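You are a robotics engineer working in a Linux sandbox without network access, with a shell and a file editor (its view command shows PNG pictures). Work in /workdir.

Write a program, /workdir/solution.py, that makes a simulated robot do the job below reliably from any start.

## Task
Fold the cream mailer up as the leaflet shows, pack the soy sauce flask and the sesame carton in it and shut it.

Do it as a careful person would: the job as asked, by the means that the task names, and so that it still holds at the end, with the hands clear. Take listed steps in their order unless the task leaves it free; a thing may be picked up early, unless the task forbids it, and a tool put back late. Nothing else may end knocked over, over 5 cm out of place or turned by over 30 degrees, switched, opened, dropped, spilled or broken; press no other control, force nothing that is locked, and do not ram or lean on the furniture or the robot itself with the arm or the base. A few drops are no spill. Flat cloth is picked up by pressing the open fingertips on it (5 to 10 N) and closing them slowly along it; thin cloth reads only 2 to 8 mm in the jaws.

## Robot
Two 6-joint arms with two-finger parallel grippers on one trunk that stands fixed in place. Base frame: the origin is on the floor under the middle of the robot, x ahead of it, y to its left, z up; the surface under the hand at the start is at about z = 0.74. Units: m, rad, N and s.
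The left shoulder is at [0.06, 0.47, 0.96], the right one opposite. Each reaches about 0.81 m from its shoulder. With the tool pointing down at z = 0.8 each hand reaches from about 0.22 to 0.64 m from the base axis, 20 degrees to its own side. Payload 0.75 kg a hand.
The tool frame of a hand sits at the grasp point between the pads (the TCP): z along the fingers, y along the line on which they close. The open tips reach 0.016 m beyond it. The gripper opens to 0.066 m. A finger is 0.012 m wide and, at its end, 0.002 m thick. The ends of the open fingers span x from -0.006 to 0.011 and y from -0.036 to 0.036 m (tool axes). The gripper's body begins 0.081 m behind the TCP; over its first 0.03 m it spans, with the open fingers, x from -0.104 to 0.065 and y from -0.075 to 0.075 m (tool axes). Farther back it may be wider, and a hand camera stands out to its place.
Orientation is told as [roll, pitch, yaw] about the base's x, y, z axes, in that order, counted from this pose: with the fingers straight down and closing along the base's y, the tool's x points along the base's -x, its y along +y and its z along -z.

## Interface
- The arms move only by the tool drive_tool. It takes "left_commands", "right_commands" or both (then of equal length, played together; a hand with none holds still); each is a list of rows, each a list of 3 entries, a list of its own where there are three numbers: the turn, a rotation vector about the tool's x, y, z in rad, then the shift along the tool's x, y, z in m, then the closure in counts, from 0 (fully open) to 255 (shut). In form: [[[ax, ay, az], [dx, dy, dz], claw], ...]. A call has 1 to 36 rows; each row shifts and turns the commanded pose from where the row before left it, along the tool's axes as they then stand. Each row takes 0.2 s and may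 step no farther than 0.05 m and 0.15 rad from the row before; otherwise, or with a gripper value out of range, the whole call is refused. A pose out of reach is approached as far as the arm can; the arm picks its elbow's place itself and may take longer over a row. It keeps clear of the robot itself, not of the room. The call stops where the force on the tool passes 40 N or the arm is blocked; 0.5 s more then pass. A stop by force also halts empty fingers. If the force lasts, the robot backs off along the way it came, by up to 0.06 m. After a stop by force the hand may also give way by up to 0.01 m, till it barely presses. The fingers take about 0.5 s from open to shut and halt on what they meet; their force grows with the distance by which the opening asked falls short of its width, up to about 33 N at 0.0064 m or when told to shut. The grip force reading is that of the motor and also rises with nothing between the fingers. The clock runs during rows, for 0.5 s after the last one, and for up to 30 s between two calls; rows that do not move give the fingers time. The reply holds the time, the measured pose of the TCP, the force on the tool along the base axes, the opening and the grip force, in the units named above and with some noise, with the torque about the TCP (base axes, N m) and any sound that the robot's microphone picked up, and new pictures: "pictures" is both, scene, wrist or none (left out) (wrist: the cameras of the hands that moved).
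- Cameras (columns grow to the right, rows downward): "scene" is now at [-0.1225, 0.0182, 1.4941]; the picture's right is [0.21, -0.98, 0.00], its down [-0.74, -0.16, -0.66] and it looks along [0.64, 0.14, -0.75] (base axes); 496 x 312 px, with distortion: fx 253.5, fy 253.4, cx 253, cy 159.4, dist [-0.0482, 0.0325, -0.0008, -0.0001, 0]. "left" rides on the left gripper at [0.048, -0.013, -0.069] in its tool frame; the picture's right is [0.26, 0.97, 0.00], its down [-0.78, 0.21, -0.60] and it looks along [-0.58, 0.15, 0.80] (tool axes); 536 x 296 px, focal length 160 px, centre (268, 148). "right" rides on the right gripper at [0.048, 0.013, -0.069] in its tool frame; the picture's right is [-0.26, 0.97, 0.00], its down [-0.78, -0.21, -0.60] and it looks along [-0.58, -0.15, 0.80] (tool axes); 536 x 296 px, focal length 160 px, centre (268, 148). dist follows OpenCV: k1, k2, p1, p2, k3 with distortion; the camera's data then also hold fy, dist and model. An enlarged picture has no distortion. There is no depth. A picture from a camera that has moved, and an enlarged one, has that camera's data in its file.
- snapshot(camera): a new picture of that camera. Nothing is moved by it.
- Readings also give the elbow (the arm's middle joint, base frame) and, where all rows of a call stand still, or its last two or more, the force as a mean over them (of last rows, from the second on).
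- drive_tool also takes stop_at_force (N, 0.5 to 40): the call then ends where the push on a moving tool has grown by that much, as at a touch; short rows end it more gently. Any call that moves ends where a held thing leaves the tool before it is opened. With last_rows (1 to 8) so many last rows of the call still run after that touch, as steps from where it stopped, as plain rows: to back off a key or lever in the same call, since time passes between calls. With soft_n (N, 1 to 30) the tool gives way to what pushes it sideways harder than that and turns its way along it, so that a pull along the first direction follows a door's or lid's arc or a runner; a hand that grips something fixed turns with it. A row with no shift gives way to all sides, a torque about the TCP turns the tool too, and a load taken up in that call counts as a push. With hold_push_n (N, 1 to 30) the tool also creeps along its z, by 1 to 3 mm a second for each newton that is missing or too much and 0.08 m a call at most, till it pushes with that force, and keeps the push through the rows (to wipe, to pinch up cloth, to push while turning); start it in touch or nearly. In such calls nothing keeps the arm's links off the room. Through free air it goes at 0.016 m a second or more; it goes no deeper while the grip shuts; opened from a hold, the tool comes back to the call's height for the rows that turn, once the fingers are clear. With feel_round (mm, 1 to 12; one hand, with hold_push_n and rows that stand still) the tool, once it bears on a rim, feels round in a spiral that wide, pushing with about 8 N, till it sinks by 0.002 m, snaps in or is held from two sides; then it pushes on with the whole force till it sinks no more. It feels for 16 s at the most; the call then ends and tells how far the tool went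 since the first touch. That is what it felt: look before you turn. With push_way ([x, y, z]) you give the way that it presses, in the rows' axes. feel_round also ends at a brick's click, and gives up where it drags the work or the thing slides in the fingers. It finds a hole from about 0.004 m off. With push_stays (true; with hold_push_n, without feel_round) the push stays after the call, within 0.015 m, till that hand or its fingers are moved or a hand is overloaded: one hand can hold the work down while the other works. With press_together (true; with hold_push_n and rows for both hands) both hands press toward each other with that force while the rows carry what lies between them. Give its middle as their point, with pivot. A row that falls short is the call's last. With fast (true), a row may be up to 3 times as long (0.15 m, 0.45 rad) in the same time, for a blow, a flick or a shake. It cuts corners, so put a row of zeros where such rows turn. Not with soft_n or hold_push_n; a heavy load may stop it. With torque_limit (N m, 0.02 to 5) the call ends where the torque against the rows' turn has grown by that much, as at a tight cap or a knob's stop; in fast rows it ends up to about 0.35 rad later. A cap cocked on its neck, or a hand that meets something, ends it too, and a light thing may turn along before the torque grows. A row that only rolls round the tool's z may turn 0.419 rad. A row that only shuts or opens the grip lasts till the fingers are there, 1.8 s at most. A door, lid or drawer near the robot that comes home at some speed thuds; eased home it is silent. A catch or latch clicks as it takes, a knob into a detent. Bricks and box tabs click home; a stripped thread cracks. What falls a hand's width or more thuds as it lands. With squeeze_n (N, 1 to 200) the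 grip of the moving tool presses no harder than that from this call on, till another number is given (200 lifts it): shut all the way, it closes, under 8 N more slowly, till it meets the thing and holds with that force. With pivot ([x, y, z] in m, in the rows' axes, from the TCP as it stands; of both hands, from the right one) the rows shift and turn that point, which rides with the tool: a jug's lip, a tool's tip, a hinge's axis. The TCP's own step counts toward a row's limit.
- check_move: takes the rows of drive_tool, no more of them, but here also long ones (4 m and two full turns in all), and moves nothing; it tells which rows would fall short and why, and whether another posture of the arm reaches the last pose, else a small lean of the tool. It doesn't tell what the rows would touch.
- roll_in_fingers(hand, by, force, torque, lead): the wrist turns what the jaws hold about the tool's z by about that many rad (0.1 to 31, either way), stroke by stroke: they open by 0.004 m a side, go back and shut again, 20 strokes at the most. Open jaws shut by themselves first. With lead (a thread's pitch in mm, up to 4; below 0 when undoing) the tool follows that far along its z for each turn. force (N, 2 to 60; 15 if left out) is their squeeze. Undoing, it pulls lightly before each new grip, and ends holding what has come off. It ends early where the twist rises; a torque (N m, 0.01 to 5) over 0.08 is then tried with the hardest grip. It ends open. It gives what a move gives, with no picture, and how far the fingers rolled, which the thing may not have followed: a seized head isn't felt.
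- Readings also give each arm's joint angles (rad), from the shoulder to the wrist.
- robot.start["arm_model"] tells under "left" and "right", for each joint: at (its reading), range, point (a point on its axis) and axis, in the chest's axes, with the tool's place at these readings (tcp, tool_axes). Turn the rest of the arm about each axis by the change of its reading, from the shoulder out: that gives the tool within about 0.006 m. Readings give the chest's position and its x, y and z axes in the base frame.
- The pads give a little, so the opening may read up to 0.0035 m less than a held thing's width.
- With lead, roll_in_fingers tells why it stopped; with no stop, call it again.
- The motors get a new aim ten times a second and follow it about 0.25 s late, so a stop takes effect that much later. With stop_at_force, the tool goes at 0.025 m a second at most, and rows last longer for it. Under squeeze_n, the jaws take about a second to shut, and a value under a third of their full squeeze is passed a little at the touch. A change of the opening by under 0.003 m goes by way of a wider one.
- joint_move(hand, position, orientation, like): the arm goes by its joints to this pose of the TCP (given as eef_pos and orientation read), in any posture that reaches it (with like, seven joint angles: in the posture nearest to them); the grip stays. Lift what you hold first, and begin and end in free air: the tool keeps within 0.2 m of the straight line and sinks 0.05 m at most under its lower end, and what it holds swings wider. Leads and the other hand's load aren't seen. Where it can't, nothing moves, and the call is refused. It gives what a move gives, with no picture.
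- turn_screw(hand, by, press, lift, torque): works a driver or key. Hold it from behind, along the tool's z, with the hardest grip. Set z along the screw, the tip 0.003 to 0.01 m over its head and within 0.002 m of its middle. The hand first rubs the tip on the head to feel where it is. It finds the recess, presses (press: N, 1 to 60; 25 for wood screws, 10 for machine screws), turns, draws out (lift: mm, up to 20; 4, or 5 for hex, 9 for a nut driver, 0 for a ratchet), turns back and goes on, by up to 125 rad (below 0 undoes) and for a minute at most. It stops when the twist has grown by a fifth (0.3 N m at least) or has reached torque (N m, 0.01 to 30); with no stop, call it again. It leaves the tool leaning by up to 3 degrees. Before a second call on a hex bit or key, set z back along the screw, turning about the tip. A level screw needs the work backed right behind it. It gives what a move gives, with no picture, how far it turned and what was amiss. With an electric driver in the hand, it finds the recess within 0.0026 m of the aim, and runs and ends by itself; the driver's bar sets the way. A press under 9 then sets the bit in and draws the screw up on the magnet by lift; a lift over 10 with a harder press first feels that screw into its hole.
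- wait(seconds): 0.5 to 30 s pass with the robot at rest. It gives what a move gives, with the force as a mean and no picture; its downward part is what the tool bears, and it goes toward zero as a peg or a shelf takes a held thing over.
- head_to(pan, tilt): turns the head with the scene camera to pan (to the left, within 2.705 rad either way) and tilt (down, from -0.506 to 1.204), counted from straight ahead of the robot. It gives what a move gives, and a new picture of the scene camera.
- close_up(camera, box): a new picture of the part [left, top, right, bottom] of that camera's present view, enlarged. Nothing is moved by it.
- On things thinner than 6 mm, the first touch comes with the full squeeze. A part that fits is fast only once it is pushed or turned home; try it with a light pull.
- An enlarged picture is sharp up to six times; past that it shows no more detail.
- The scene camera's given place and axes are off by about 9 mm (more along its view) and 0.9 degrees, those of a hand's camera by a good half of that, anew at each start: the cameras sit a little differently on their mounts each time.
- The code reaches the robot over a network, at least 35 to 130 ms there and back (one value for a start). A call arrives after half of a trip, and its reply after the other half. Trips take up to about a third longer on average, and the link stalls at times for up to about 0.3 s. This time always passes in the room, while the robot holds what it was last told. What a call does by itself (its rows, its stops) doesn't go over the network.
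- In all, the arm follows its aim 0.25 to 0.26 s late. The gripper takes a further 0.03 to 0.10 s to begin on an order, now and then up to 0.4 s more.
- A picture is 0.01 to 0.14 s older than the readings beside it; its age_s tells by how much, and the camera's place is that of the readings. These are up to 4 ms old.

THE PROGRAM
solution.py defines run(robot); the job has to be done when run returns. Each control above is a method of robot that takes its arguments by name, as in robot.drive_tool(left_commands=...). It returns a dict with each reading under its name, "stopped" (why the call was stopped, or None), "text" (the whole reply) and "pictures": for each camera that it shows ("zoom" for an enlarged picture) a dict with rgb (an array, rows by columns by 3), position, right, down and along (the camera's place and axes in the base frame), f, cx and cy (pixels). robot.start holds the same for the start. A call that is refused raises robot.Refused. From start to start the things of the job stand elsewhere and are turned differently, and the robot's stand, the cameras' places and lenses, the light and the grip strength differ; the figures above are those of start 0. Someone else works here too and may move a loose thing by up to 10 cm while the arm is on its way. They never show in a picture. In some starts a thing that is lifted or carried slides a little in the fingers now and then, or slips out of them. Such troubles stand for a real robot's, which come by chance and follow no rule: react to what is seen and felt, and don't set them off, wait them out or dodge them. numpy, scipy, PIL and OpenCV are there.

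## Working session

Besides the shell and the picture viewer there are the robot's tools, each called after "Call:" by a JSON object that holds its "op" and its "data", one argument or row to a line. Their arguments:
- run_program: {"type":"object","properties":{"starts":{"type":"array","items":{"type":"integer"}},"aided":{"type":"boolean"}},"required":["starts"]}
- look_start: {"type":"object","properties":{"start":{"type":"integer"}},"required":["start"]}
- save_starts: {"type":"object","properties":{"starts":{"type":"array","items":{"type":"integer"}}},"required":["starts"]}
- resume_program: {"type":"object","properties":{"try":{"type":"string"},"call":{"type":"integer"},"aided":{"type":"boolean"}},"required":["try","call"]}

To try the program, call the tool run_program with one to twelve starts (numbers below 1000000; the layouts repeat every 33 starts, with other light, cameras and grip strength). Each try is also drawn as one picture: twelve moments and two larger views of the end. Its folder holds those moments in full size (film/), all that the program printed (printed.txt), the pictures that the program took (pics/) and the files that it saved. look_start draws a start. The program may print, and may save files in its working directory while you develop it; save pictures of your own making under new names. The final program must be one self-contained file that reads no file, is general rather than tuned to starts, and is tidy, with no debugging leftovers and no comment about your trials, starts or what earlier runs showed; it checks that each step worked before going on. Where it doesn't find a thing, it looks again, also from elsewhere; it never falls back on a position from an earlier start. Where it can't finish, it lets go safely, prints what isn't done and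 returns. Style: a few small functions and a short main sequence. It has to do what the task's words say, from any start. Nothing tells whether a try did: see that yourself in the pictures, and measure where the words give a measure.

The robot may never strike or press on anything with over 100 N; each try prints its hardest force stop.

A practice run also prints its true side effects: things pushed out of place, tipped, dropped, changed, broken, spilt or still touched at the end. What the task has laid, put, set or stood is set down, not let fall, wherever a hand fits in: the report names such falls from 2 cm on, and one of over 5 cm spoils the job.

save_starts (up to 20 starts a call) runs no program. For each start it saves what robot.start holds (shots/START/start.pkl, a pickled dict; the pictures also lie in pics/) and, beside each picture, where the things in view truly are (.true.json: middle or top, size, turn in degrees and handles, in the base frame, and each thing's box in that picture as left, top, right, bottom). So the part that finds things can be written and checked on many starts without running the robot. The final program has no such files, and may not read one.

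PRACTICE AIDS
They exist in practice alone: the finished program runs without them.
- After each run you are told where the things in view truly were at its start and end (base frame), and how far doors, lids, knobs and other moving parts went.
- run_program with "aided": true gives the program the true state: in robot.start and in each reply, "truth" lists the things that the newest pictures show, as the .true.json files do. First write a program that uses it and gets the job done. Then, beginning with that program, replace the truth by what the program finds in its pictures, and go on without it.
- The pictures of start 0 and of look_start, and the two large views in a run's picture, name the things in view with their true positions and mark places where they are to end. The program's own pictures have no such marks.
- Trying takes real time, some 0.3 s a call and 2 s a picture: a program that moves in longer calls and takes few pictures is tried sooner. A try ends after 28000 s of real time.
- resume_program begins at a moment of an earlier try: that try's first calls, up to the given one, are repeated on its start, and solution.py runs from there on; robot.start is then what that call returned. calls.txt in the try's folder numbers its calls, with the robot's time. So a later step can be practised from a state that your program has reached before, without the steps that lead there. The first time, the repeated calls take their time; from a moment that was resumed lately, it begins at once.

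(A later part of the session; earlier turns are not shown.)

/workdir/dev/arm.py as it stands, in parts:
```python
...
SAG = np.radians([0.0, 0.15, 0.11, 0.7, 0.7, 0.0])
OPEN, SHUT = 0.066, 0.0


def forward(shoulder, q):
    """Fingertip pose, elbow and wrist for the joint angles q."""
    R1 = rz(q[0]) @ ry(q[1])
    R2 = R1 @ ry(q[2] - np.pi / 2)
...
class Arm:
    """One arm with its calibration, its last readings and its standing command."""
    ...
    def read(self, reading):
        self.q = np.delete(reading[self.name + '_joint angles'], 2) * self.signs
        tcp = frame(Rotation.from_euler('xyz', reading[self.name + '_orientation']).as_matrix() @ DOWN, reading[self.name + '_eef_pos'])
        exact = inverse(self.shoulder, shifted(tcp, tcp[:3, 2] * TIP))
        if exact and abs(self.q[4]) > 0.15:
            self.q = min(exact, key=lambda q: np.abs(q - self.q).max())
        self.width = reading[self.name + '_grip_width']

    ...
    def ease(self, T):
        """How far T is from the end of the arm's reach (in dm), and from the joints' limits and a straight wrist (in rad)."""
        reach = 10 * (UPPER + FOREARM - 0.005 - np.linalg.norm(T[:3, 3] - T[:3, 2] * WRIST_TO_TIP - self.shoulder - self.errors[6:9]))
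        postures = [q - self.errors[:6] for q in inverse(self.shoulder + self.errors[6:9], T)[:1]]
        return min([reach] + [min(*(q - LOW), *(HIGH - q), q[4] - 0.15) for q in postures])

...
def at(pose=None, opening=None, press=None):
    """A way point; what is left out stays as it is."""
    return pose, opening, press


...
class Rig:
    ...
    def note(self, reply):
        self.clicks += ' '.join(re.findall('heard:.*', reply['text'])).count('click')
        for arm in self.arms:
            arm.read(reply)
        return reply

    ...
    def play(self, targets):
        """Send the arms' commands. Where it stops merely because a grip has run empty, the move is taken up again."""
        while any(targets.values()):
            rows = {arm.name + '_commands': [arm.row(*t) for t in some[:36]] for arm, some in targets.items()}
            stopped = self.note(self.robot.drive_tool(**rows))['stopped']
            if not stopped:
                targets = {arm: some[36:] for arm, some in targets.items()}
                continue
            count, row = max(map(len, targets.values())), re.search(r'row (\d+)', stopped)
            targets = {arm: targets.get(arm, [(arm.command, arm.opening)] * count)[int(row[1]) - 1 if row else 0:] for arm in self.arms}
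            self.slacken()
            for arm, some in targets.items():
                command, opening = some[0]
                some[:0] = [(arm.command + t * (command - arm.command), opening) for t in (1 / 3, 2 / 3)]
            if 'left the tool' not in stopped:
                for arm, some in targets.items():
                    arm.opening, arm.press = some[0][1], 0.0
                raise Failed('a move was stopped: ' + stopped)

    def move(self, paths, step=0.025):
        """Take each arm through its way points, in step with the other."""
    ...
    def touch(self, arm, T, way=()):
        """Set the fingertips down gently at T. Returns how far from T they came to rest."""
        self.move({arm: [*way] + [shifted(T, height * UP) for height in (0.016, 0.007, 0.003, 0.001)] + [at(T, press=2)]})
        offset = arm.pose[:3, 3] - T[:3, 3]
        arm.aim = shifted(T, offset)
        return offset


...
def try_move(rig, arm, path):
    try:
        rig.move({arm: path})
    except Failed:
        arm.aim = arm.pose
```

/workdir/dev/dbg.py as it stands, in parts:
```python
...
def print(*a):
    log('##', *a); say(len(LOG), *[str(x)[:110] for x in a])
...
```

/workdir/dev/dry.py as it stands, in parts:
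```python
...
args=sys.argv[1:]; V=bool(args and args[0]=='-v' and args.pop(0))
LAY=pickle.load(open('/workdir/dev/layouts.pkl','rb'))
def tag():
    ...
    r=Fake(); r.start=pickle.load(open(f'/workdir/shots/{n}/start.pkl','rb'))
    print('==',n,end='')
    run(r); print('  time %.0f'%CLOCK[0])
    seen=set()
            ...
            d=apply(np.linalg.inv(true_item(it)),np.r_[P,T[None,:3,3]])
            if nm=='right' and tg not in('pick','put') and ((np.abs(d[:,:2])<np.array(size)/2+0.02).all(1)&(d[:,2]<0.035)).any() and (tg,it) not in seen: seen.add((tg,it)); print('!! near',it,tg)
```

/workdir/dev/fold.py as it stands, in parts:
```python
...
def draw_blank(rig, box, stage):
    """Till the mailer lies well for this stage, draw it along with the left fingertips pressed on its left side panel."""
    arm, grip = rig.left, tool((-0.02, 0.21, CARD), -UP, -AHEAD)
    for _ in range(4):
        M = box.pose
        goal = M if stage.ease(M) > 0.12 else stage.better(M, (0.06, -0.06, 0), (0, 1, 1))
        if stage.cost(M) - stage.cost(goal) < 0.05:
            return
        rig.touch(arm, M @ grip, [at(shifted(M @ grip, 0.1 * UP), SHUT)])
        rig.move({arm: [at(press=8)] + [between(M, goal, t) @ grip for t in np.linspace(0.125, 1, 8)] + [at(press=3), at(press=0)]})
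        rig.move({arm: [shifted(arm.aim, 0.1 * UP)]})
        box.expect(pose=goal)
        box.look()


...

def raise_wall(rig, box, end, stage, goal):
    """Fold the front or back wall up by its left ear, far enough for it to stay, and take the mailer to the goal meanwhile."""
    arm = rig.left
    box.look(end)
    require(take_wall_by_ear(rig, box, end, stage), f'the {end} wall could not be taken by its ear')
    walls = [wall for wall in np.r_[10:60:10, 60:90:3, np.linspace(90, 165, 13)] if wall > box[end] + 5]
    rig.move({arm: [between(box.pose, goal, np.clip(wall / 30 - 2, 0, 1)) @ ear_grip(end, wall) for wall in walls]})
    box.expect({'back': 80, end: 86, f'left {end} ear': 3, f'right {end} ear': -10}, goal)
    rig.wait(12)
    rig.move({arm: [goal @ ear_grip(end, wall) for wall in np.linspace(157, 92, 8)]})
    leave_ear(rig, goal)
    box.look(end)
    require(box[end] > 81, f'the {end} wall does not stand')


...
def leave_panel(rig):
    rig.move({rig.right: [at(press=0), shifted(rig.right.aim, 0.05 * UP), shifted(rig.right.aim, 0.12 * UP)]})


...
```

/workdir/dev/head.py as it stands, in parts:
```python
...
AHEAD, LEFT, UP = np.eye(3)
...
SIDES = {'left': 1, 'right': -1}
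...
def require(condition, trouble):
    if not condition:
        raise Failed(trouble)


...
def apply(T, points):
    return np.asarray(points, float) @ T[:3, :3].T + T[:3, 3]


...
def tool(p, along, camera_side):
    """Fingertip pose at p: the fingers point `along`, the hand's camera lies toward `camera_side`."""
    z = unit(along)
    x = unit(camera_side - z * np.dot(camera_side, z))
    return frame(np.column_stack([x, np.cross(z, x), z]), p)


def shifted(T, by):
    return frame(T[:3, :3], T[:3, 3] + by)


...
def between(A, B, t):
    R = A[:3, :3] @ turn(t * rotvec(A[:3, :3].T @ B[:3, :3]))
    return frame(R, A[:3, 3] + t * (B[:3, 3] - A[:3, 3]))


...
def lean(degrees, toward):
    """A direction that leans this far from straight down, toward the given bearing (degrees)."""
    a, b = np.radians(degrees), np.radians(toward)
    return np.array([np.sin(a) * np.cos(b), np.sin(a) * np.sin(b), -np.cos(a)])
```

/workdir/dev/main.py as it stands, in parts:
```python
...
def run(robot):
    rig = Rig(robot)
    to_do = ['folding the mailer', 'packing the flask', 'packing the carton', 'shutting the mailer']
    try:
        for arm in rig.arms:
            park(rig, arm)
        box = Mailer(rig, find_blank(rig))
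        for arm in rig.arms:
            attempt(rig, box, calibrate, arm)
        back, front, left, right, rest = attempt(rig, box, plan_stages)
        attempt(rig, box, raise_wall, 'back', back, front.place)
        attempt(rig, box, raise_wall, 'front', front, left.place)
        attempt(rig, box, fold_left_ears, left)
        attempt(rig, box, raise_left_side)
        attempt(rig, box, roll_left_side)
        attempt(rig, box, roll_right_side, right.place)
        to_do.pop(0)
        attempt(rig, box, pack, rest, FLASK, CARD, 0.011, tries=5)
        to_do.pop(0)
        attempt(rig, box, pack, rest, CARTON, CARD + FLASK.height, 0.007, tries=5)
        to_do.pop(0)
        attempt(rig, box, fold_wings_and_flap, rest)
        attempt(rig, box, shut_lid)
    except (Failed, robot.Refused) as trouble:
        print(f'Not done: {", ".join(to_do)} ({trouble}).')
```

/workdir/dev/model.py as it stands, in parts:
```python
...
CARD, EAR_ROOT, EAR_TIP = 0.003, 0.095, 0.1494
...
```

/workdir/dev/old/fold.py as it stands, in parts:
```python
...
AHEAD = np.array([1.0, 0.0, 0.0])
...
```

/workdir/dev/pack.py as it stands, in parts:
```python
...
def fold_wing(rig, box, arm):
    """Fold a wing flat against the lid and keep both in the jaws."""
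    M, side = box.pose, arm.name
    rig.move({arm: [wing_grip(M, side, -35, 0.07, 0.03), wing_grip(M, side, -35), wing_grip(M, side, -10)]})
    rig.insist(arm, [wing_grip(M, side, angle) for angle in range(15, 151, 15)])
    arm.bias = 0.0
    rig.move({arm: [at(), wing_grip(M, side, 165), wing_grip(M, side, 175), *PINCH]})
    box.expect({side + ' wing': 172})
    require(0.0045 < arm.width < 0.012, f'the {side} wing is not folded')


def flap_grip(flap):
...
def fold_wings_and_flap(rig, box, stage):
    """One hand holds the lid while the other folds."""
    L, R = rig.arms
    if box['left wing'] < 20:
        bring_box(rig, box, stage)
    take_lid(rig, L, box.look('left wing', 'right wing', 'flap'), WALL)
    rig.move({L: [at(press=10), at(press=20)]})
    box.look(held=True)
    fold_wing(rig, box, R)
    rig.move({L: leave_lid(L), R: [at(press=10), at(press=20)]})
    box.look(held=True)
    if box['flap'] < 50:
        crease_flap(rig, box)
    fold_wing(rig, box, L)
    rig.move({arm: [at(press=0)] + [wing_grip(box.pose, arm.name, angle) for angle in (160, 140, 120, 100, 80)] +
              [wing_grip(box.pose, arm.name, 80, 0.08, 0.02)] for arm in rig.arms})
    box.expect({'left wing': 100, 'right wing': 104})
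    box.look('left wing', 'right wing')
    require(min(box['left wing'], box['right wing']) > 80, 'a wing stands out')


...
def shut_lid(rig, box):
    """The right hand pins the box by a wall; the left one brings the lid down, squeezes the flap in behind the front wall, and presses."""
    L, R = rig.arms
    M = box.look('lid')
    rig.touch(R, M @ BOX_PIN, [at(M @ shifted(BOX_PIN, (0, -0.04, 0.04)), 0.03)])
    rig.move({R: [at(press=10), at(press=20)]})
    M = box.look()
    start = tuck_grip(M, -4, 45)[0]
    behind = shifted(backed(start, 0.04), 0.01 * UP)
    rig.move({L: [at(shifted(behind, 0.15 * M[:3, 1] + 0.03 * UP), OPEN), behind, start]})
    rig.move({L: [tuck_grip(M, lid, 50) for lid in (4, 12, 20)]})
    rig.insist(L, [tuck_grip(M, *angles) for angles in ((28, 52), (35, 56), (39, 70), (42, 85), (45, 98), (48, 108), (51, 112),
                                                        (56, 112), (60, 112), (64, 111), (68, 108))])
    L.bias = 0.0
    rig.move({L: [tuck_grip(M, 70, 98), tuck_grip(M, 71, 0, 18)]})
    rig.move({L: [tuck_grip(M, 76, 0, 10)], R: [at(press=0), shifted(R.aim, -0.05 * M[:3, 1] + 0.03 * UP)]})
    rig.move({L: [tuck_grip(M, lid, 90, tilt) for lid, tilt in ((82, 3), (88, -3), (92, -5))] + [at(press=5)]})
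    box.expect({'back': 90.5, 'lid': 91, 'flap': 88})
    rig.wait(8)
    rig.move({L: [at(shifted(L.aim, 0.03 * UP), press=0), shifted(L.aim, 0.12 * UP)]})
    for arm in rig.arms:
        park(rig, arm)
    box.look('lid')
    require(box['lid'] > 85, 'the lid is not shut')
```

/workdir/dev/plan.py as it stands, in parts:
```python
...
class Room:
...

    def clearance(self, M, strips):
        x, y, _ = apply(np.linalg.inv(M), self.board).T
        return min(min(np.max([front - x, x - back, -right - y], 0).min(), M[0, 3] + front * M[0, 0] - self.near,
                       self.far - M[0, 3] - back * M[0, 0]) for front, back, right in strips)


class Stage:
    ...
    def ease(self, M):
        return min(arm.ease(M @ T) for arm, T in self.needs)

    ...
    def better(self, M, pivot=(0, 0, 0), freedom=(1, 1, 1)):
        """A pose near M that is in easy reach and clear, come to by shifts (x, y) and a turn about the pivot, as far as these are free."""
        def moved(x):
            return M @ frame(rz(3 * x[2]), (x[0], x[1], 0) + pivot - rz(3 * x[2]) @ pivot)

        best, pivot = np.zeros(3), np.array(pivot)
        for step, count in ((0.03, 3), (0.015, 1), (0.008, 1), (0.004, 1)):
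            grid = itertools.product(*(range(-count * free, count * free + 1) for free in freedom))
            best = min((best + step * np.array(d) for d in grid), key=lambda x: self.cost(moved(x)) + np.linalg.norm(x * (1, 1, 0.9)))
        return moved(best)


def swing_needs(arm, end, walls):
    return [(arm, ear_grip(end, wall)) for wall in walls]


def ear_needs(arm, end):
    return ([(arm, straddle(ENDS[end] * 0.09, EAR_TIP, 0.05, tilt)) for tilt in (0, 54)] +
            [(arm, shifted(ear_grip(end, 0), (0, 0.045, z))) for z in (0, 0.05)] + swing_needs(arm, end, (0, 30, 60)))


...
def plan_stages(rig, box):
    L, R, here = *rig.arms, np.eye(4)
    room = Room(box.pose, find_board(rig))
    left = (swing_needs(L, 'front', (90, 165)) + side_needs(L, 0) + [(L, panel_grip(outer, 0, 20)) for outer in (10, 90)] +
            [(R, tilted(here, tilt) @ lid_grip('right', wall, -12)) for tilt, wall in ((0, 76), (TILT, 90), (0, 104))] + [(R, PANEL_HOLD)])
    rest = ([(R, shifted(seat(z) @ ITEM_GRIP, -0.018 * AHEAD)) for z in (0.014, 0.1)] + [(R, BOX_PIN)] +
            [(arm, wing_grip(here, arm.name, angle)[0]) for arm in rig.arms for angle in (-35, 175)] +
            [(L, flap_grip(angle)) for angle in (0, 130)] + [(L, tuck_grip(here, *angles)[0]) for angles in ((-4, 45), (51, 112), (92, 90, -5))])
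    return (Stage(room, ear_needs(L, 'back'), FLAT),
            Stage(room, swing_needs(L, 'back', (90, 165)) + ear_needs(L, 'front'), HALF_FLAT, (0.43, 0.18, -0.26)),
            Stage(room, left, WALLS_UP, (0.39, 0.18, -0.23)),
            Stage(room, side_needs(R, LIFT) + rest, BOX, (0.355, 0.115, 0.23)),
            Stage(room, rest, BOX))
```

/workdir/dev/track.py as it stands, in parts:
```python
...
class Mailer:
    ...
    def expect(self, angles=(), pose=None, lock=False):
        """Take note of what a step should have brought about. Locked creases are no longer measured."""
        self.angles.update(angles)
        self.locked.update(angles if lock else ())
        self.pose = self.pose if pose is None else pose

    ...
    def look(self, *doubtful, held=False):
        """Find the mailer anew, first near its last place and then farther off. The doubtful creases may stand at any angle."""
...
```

Call:
{"op": "run_program", "data": {
  "starts": [15],
  "aided": true
}}

```text
start 15: the program ran to its end; ended at 10 s after 5 calls; force stops 0; side effects: none; picture: runs/061_start15/film.png
truly, at the start (base frame, m): cream mailer middle [0.319, 0.122, 0.741], turned -62.0 degrees; soy sauce flask middle [0.431, -0.308, 0.759], turned 77.0 degrees; cream mailer inside top [0.322, 0.124, 0.743], turned -62.0 degrees; sesame carton middle [0.452, -0.224, 0.758], turned 70.0 degrees; cream mailer back wall middle [0.401, 0.165, 0.741], turned to -0.0 degrees (shut 90.0, open 0.0); cream mailer front wall middle [0.237, 0.079, 0.741], turned to 0.0 degrees (shut 90.0, open 0.0); cream mailer left outer wall middle [0.257, 0.239, 0.741], turned to -0.0 degrees (shut 90.0, open 0.0); cream mailer left back ear middle [0.343, 0.272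, 0.741], turned to 0.0 degrees (shut 90.0, open 0.0); cream mailer left front ear middle [0.181, 0.187, 0.741], turned to -0.0 degrees (shut 90.0, open 0.0); cream mailer left wall top middle [0.24, 0.271, 0.741], turned to 0.0 degrees (shut 90.0, open 0.0); cream mailer right outer wall middle [0.38, 0.005, 0.741], turned to -0.0 degrees (shut 90.0, open 0.0); cream mailer right back ear middle [0.456, 0.057, 0.741], turned to 0.0 degrees (shut 90.0, open 0.0); cream mailer lid middle [0.481, 0.208, 0.741], turned to -0.0 degrees (shut 90.0, open 0.0); cream mailer right front ear middle [0.295, -0.028, 0.741], turned to -0.0 degrees (shut 90.0, open 0.0); cream mailer left inner wall middle [0.223, 0.303, 0.741], turned to 0.0 degrees (shut 90.0, open 0.0); cream mailer left lid wing middle [0.429, 0.307, 0.741], turned to 0.0 degrees (shut 90.0, open 0.0)
truly, at the end (base frame, m): cream mailer middle [0.319, 0.122, 0.741], turned -62.0 degrees; soy sauce flask middle [0.431, -0.308, 0.759], turned 77.0 degrees; cream mailer inside top [0.322, 0.124, 0.743], turned -62.0 degrees; sesame carton middle [0.452, -0.224, 0.758], turned 70.0 degrees; cream mailer left wall top middle [0.24, 0.271, 0.741], turned to 0.0 degrees (shut 90.0, open 0.0); cream mailer left inner wall middle [0.223, 0.303, 0.741], turned to 0.0 degrees (shut 90.0, open 0.0); cream mailer left outer wall middle [0.257, 0.239, 0.741], turned to -0.0 degrees (shut 90.0, open 0.0); cream mailer left front ear middle [0.181, 0.187, 0.741], turned to -0.0 degrees (shut 90.0, open 0.0); cream mailer left back ear middle [0.343, 0.272, 0.741], turned to 0.0 degrees (shut 90.0, open 0.0); cream mailer front wall middle [0.237, 0.079, 0.741], turned to 0.0 degrees (shut 90.0, open 0.0); cream mailer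 back wall middle [0.401, 0.165, 0.741], turned to -0.0 degrees (shut 90.0, open 0.0); cream mailer left lid wing middle [0.429, 0.307, 0.741], turned to 0.0 degrees (shut 90.0, open 0.0); cream mailer lid middle [0.481, 0.208, 0.741], turned to -0.0 degrees (shut 90.0, open 0.0); cream mailer right front ear middle [0.295, -0.028, 0.741], turned to -0.0 degrees (shut 90.0, open 0.0); cream mailer right outer wall middle [0.38, 0.005, 0.741], turned to -0.0 degrees (shut 90.0, open 0.0); cream mailer right back ear middle [0.456, 0.057, 0.741], turned to 0.0 degrees (shut 90.0, open 0.0)
truly, parts that move: cream mailer back wall turns from 90 (shut) to 0 (open) degrees: -0 at the start, -0 to -0 on the way, -0 at the end; cream mailer front wall turns from 90 (shut) to 0 (open) degrees: 0 at the start, 0 to 0 on the way, 0 at the end; cream mailer left outer wall turns from 90 (shut) to 0 (open) degrees: -0 at the start, -0 to -0 on the way, -0 at the end; cream mailer left back ear turns from 90 (shut) to 0 (open) degrees: 0 at the start, 0 to 0 on the way, 0 at the end; cream mailer left front ear turns from 90 (shut) to 0 (open) degrees: -0 at the start, -0 to -0 on the way, -0 at the end; cream mailer left wall top turns from 90 (shut) to 0 (open) degrees: 0 at the start, 0 to 0 on the way, 0 at the end; cream mailer right outer wall turns from 90 (shut) to 0 (open) degrees: -0 at the start, -0 to -0 on the way, -0 at the end; cream mailer right back ear turns from 90 (shut) to 0 (open) degrees: 0 at the start, 0 to 0 on the way, 0 at the end
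None ['stopped', 'text', 't', 'chest position', 'chest axes', 'head pan, tilt', 'truth', 'pictures'] [0.2039, 0.2541, 0.7709] [0.2977, -0.4508, 1.0494] ['t: 8.5', "left hand out of reach, approached as far as the arm can: row 9 (row 9: the arm would meet the robot's body; short by 0.008 m and 0.0 rad)", "left joints allow a turn about the tool's z of: [0.0, 0.0]", "right joints allow a turn about the tool's z of: [2.967, -3.142]", 'chest position: [-0.0002, 0.0, 0.96]', 'chest axes: [[1.0, 0.0, 0.0], [0.0, 1.0, 0.0], [0.0, 0.0, 1.0]]', 'head pan, tilt: [0.087, 0.906]']
None [0.2216, 0.2548, 0.7736] [0.2978, -0.4507, 1.0497] ['t: 9.5', "left joints allow a turn about the tool's z of: [0.349, -0.349]", "right joints allow a turn about the tool's z of: [2.967, -3.142]", 'chest position: [-0.0002, 0.0, 0.96]', 'chest axes: [[1.0, 0.0, 0.0], [0.0, 1.0, 0.0], [0.0, 0.0, 1.0]]', 'head pan, tilt: [0.087, 0.906]']
```

```bash
cd /workdir; python3 - <<'E'
def edit(f,*pairs):
    s=open('/workdir/dev/'+f).read()
    for a,b in pairs:
        assert s.count(a)==1,(f,a,s.count(a))
        s=s.replace(a,b)
    open('/workdir/dev/'+f,'w').write(s)
edit('arm.py',
('''OPEN, SHUT = 0.066, 0.0
''','''OPEN, SHUT = 0.066, 0.0
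HAND = np.array([*itertools.product((-0.028, 0.028), (-0.075, 0.075), (-0.097, -0.125)),
                 *itertools.product((-0.104,), (-0.024, 0.024), (-0.1, -0.15)),
                 *itertools.product((0.065,), (-0.03, 0.03), (-0.083, -0.115))])
PLATFORM = np.array([0.19, 0.84])       # the robot's body reaches this far ahead and this high
'''),
('''        """How far T is from the end of the arm's reach (in dm), and from the joints' limits and a straight wrist (in rad)."""
''','''        """How far T is from the end of the arm's reach and the robot's body (in dm), and from the joints' limits and a straight wrist (in rad)."""
        room = 10 * (apply(T, HAND)[:, ::2] - PLATFORM).max(1).min()
'''),
("return min([reach] + [","return min([room, reach] + ["),
('''            stopped = self.note(self.robot.drive_tool(**rows))['stopped']
''','''            reply = self.note(self.robot.drive_tool(**rows))
            stopped = ' '.join(re.findall('.*out of reach.*', reply['text'])) or reply['stopped']
'''),
('''    except Failed:
        arm.aim = arm.pose''','''    except (Failed, rig.robot.Refused):
        arm.aim = arm.pose'''),
('''    for arm in rig.arms:
        arm.aim, arm.bias = arm.pose, 0.0
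''','''    for arm in rig.arms:
        arm.aim, arm.bias = arm.pose, 0.0
'''))
edit('plan.py',
('''    def clearance(self, M, strips):
        x, y, _ = apply(np.linalg.inv(M), self.board).T
        return min(min(np.max([front - x, x - back, -right - y], 0).min(), M[0, 3] + front * M[0, 0] - self.near,
                       self.far - M[0, 3] - back * M[0, 0]) for front, back, right in strips)
''','''    def beside_board(self, M, strips):
        x, y, _ = apply(np.linalg.inv(M), self.board).T
        return min(np.max([front - x, x - back, -right - y], 0).min() for front, back, right in strips)

    def clearance(self, M, strips):
        ends = M[0, 3] + M[0, 0] * np.array(strips)[:, :2]
        return min(self.beside_board(M, strips), ends.min() - self.near, self.far - ends.max())
'''),
('''        return moved(best)
''','''        return moved(best)

    def approach(self, M, t):
        """The pose at t (0 to 1) on the way from M to this stage's place, which swerves round the board."""
        poses = [shifted(between(M, self.place, t), y * LEFT) for y in np.linspace(0, 0.16 * t * (1 - t), 12)]
        return next((T for T in poses if self.room.beside_board(T, self.strips) > 0.018), poses[-1])
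'''),
("swing_needs(arm, end, (0, 30, 60)))","swing_needs(arm, end, (0, 30)))"),
("swing_needs(L, 'front', (90, 165))","swing_needs(L, 'front', (80, 120, 165))"),
("swing_needs(L, 'back', (90, 165))","swing_needs(L, 'back', (80, 120, 165))"))
edit('fold.py',
("tool((-0.02, 0.21, CARD), -UP, -AHEAD)","tool((0.04, 0.205, CARD), lean(22, -120), -LEFT)"),
("stage.ease(M) > 0.12 else","stage.ease(M) > 0.08 else"),
('''        rig.touch(arm, M @ grip, [at(shifted(M @ grip, 0.1 * UP), SHUT)])
        rig.move({arm: [at(press=8)] + [between(M, goal, t) @ grip for t in np.linspace(0.125, 1, 8)] + [at(press=3), at(press=0)]})
''','''        off = rig.touch(arm, M @ grip, [at(shifted(M @ grip, 0.1 * UP), SHUT)])
        rig.move({arm: [at(press=8)] + [shifted(between(M, goal, t) @ grip, off) for t in np.linspace(0.125, 1, 8)] + [at(press=3), at(press=0)]})
'''),
("def raise_wall(rig, box, end, stage, goal):","def raise_wall(rig, box, end, stage, onward):"),
('''and take the mailer to the goal meanwhile."""
    arm = rig.left
''','''and take the mailer to the next stage's place meanwhile."""
    arm, goal = rig.left, onward.place
'''),
("np.r_[10:60:10, 60:90:3, np.linspace(90, 165, 13)]","np.r_[10, 20:80:3, np.linspace(80, 165, 15)]"),
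("[between(box.pose, goal, np.clip(wall / 30 - 2, 0, 1)) @ ear_grip","[onward.approach(box.pose, np.interp(wall, (20, 80), (0, 1))) @ ear_grip"),
("shifted(rig.right.aim, 0.12 * UP)]})","shifted(rig.right.aim, 0.13 * UP - 0.17 * LEFT)]})"))
edit('main.py',("back, front.place)","back, front)"),("front, left.place)","front, left)"))
edit('pack.py',
("    box.expect({side + ' wing': 172})\n",""),
("f'the {side} wing is not folded')\n","f'the {side} wing is not folded')\n    box.expect({side + ' wing': 102}, lock=True)\n"),
("    if box['left wing'] < 20:\n","    if not box['left wing']:\n"),
("box.look('left wing', 'right wing', 'flap')","box.look('flap')"),
('''    box.expect({'left wing': 100, 'right wing': 104})
    box.look('left wing', 'right wing')
    require(min(box['left wing'], box['right wing']) > 80, 'a wing stands out')
''',''))
E
python3 - <<'E'
s=open('/workdir/dev/dry.py').read()
s=s.replace("    run(r); print('  time","    run(r); print(' least', sorted({(round(min(A[nm].ease(T) for nm,T,o,q,g in TRACE if g==tg),2),tg) for tg in {t[4] for t in TRACE}})[:3],end=''); print('  time")
s=s.replace("    print('==',n,end='')","    print('==',n,end=''); A={k:Arm(k,r.start) for k in SIDES}")
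s=s.replace("tg not in('pick','put')","tg not in('pick','put','shut_lid')")
open('/workdir/dev/dry.py','w').write(s)
E
export OMP_NUM_THREADS=1; ./build.sh; (python3 dev/dry.py 0 1 2 3 4 5 6 7 8 9 2>&1 > /tmp/o1) & python3 dev/dry.py 10 11 12 13 14 15 16 17 18 19 > /tmp/o2 2>&1; wait; cat /tmp/o1 /tmp/o2 | sed -E 's/  grip tilt 0 e0\.[0-9]+//g; s/np.float64//g; s/[][()'"'"']//g' | cut -c1-220
```

```text
== 0  430,180,-14 e0.32 c26  390,180,-13 e0.21 c22  355,115,13 e0.19 c44  366,148,32 e0.17 c10 least 0.13, put, 0.15, raise_ear, 0.18, draw_blank  time 420
== 1  430,180,-14 e0.32 c92  390,180,-13 e0.21 c109  355,115,13 e0.19 c79  358,172,2 e0.17 c17 least 0.13, put, 0.16, raise_ear, 0.18, take_ear  time 423
== 2  430,180,-14 e0.32 c65  390,180,-13 e0.21 c70  355,115,13 e0.19 c52 least 0.13, put, 0.18, raise_ear, 0.19, roll  time 411
== 3  430,180,-14 e0.32 c122  390,180,-13 e0.21 c150  355,115,13 e0.19 c137 least 0.13, put, 0.16, take_ear, 0.19, roll  time 412
== 4  430,180,-14 e0.32 c53  390,180,-13 e0.21 c63  355,115,13 e0.19 c60 least 0.13, put, 0.19, roll, 0.2, roll_left_side  time 410
== 5  443,230,-14 e0.29 c16  372,203,-16 e0.19 c16  355,115,13 e0.19 c40 least 0.13, put, 0.14, roll, 0.14, roll_left_side  time 421
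== 6  430,180,-14 e0.32 c24  390,183,-13 e0.20 c17  355,115,13 e0.19 c50 least 0.13, put, 0.19, roll, 0.2, roll_left_side  time 410
!! near soy sauce flask roll
== 7  430,180,-14 e0.32 c126  390,180,-13 e0.21 c121  355,115,13 e0.19 c114  316,224,-8 e0.17 c10 least 0.13, put, 0.17, take_ear, 0.19, roll  time 425
== 8  430,180,-14 e0.32 c122  390,180,-13 e0.21 c139  355,115,13 e0.19 c110 least 0.08, raise_ear, 0.13, put, 0.17, take_ear  time 416
== 9  477,182,-13 e0.20 c14  415,174,-13 e0.16 c11  408,85,11 e0.17 c8  457,304,30 e0.15 c9  grip tilt 11 e0.36 least 0.11, put, 0.13, raise_ear, 0.15, fold_ear  time 421
== 10  430,180,-14 e0.32 c43  390,180,-13 e0.21 c49  355,115,13 e0.19 c71 least 0.13, put, 0.16, raise_ear, 0.19, roll  time 414
== 11  430,180,-14 e0.32 c99  390,180,-13 e0.21 c106  355,115,13 e0.19 c86 least 0.13, put, 0.16, raise_ear, 0.19, roll  time 411
== 12  430,180,-14 e0.32 c105  390,180,-13 e0.21 c100  355,115,13 e0.19 c139 least 0.13, put, 0.15, raise_ear, 0.19, roll  time 413
== 13  430,180,-14 e0.32 c78  390,180,-13 e0.21 c73  355,115,13 e0.19 c80  332,249,-4 e0.16 c-7 least 0.13, put, 0.16, take_ear, 0.19, roll  time 423
== 14  430,180,-14 e0.32 c81  390,180,-13 e0.21 c105  355,115,13 e0.19 c158  270,133,-14 e0.17 c12 least 0.13, put, 0.17, take_ear, 0.19, roll  time 426
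== 15  430,180,-14 e0.32 c101  390,180,-13 e0.21 c93  355,115,13 e0.19 c105 least 0.13, put, 0.19, raise_ear, 0.19, roll  time 416
== 16  430,180,-14 e0.32 c87  390,180,-13 e0.21 c98  355,115,13 e0.19 c74 least 0.08, raise_ear, 0.13, put, 0.19, roll  time 416
== 17  430,180,-14 e0.32 c77  390,180,-13 e0.21 c94  355,115,13 e0.19 c64 least 0.13, put, 0.16, raise_ear, 0.19, roll  time 411
== 18  451,243,-16 e0.22 c16  377,259,-19 e0.13 c7  323,134,11 e0.18 c14  329,266,-4 e0.17 c9  grip tilt -7 e0.45 least 0.11, roll, 0.11, roll_left_side, 0.12, fold_right_ears  time 419
== 19  430,180,-14 e0.32 c42  390,180,-13 e0.21 c34  355,115,13 e0.19 c112 least 0.13, put, 0.19, roll, 0.2, roll_left_side  time 413
```

```bash
cd /workdir && ls && wc -l dev/*.py
```

```text
build.sh
dev
mont.py
p.sh
pics
runs
shots
solution.py
start0
v.py
  1205 dev/aided_056.py
    48 dev/an2.py
   289 dev/arm.py
    37 dev/base.py
     3 dev/blob.py
    80 dev/calib.py
   108 dev/dbg.py
    66 dev/dry.py
     8 dev/e1.py
    41 dev/fit0.py
   340 dev/fold.py
    62 dev/geo.py
    89 dev/goods.py
   106 dev/head.py
     3 dev/lib.py
    40 dev/main.py
    25 dev/maps.py
    76 dev/model.py
   165 dev/pack.py
    84 dev/plan.py
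     5 dev/tools.py
   145 dev/track.py
    59 dev/tv.py
    95 dev/vision.py
    23 dev/w1.py
  3202 total
```

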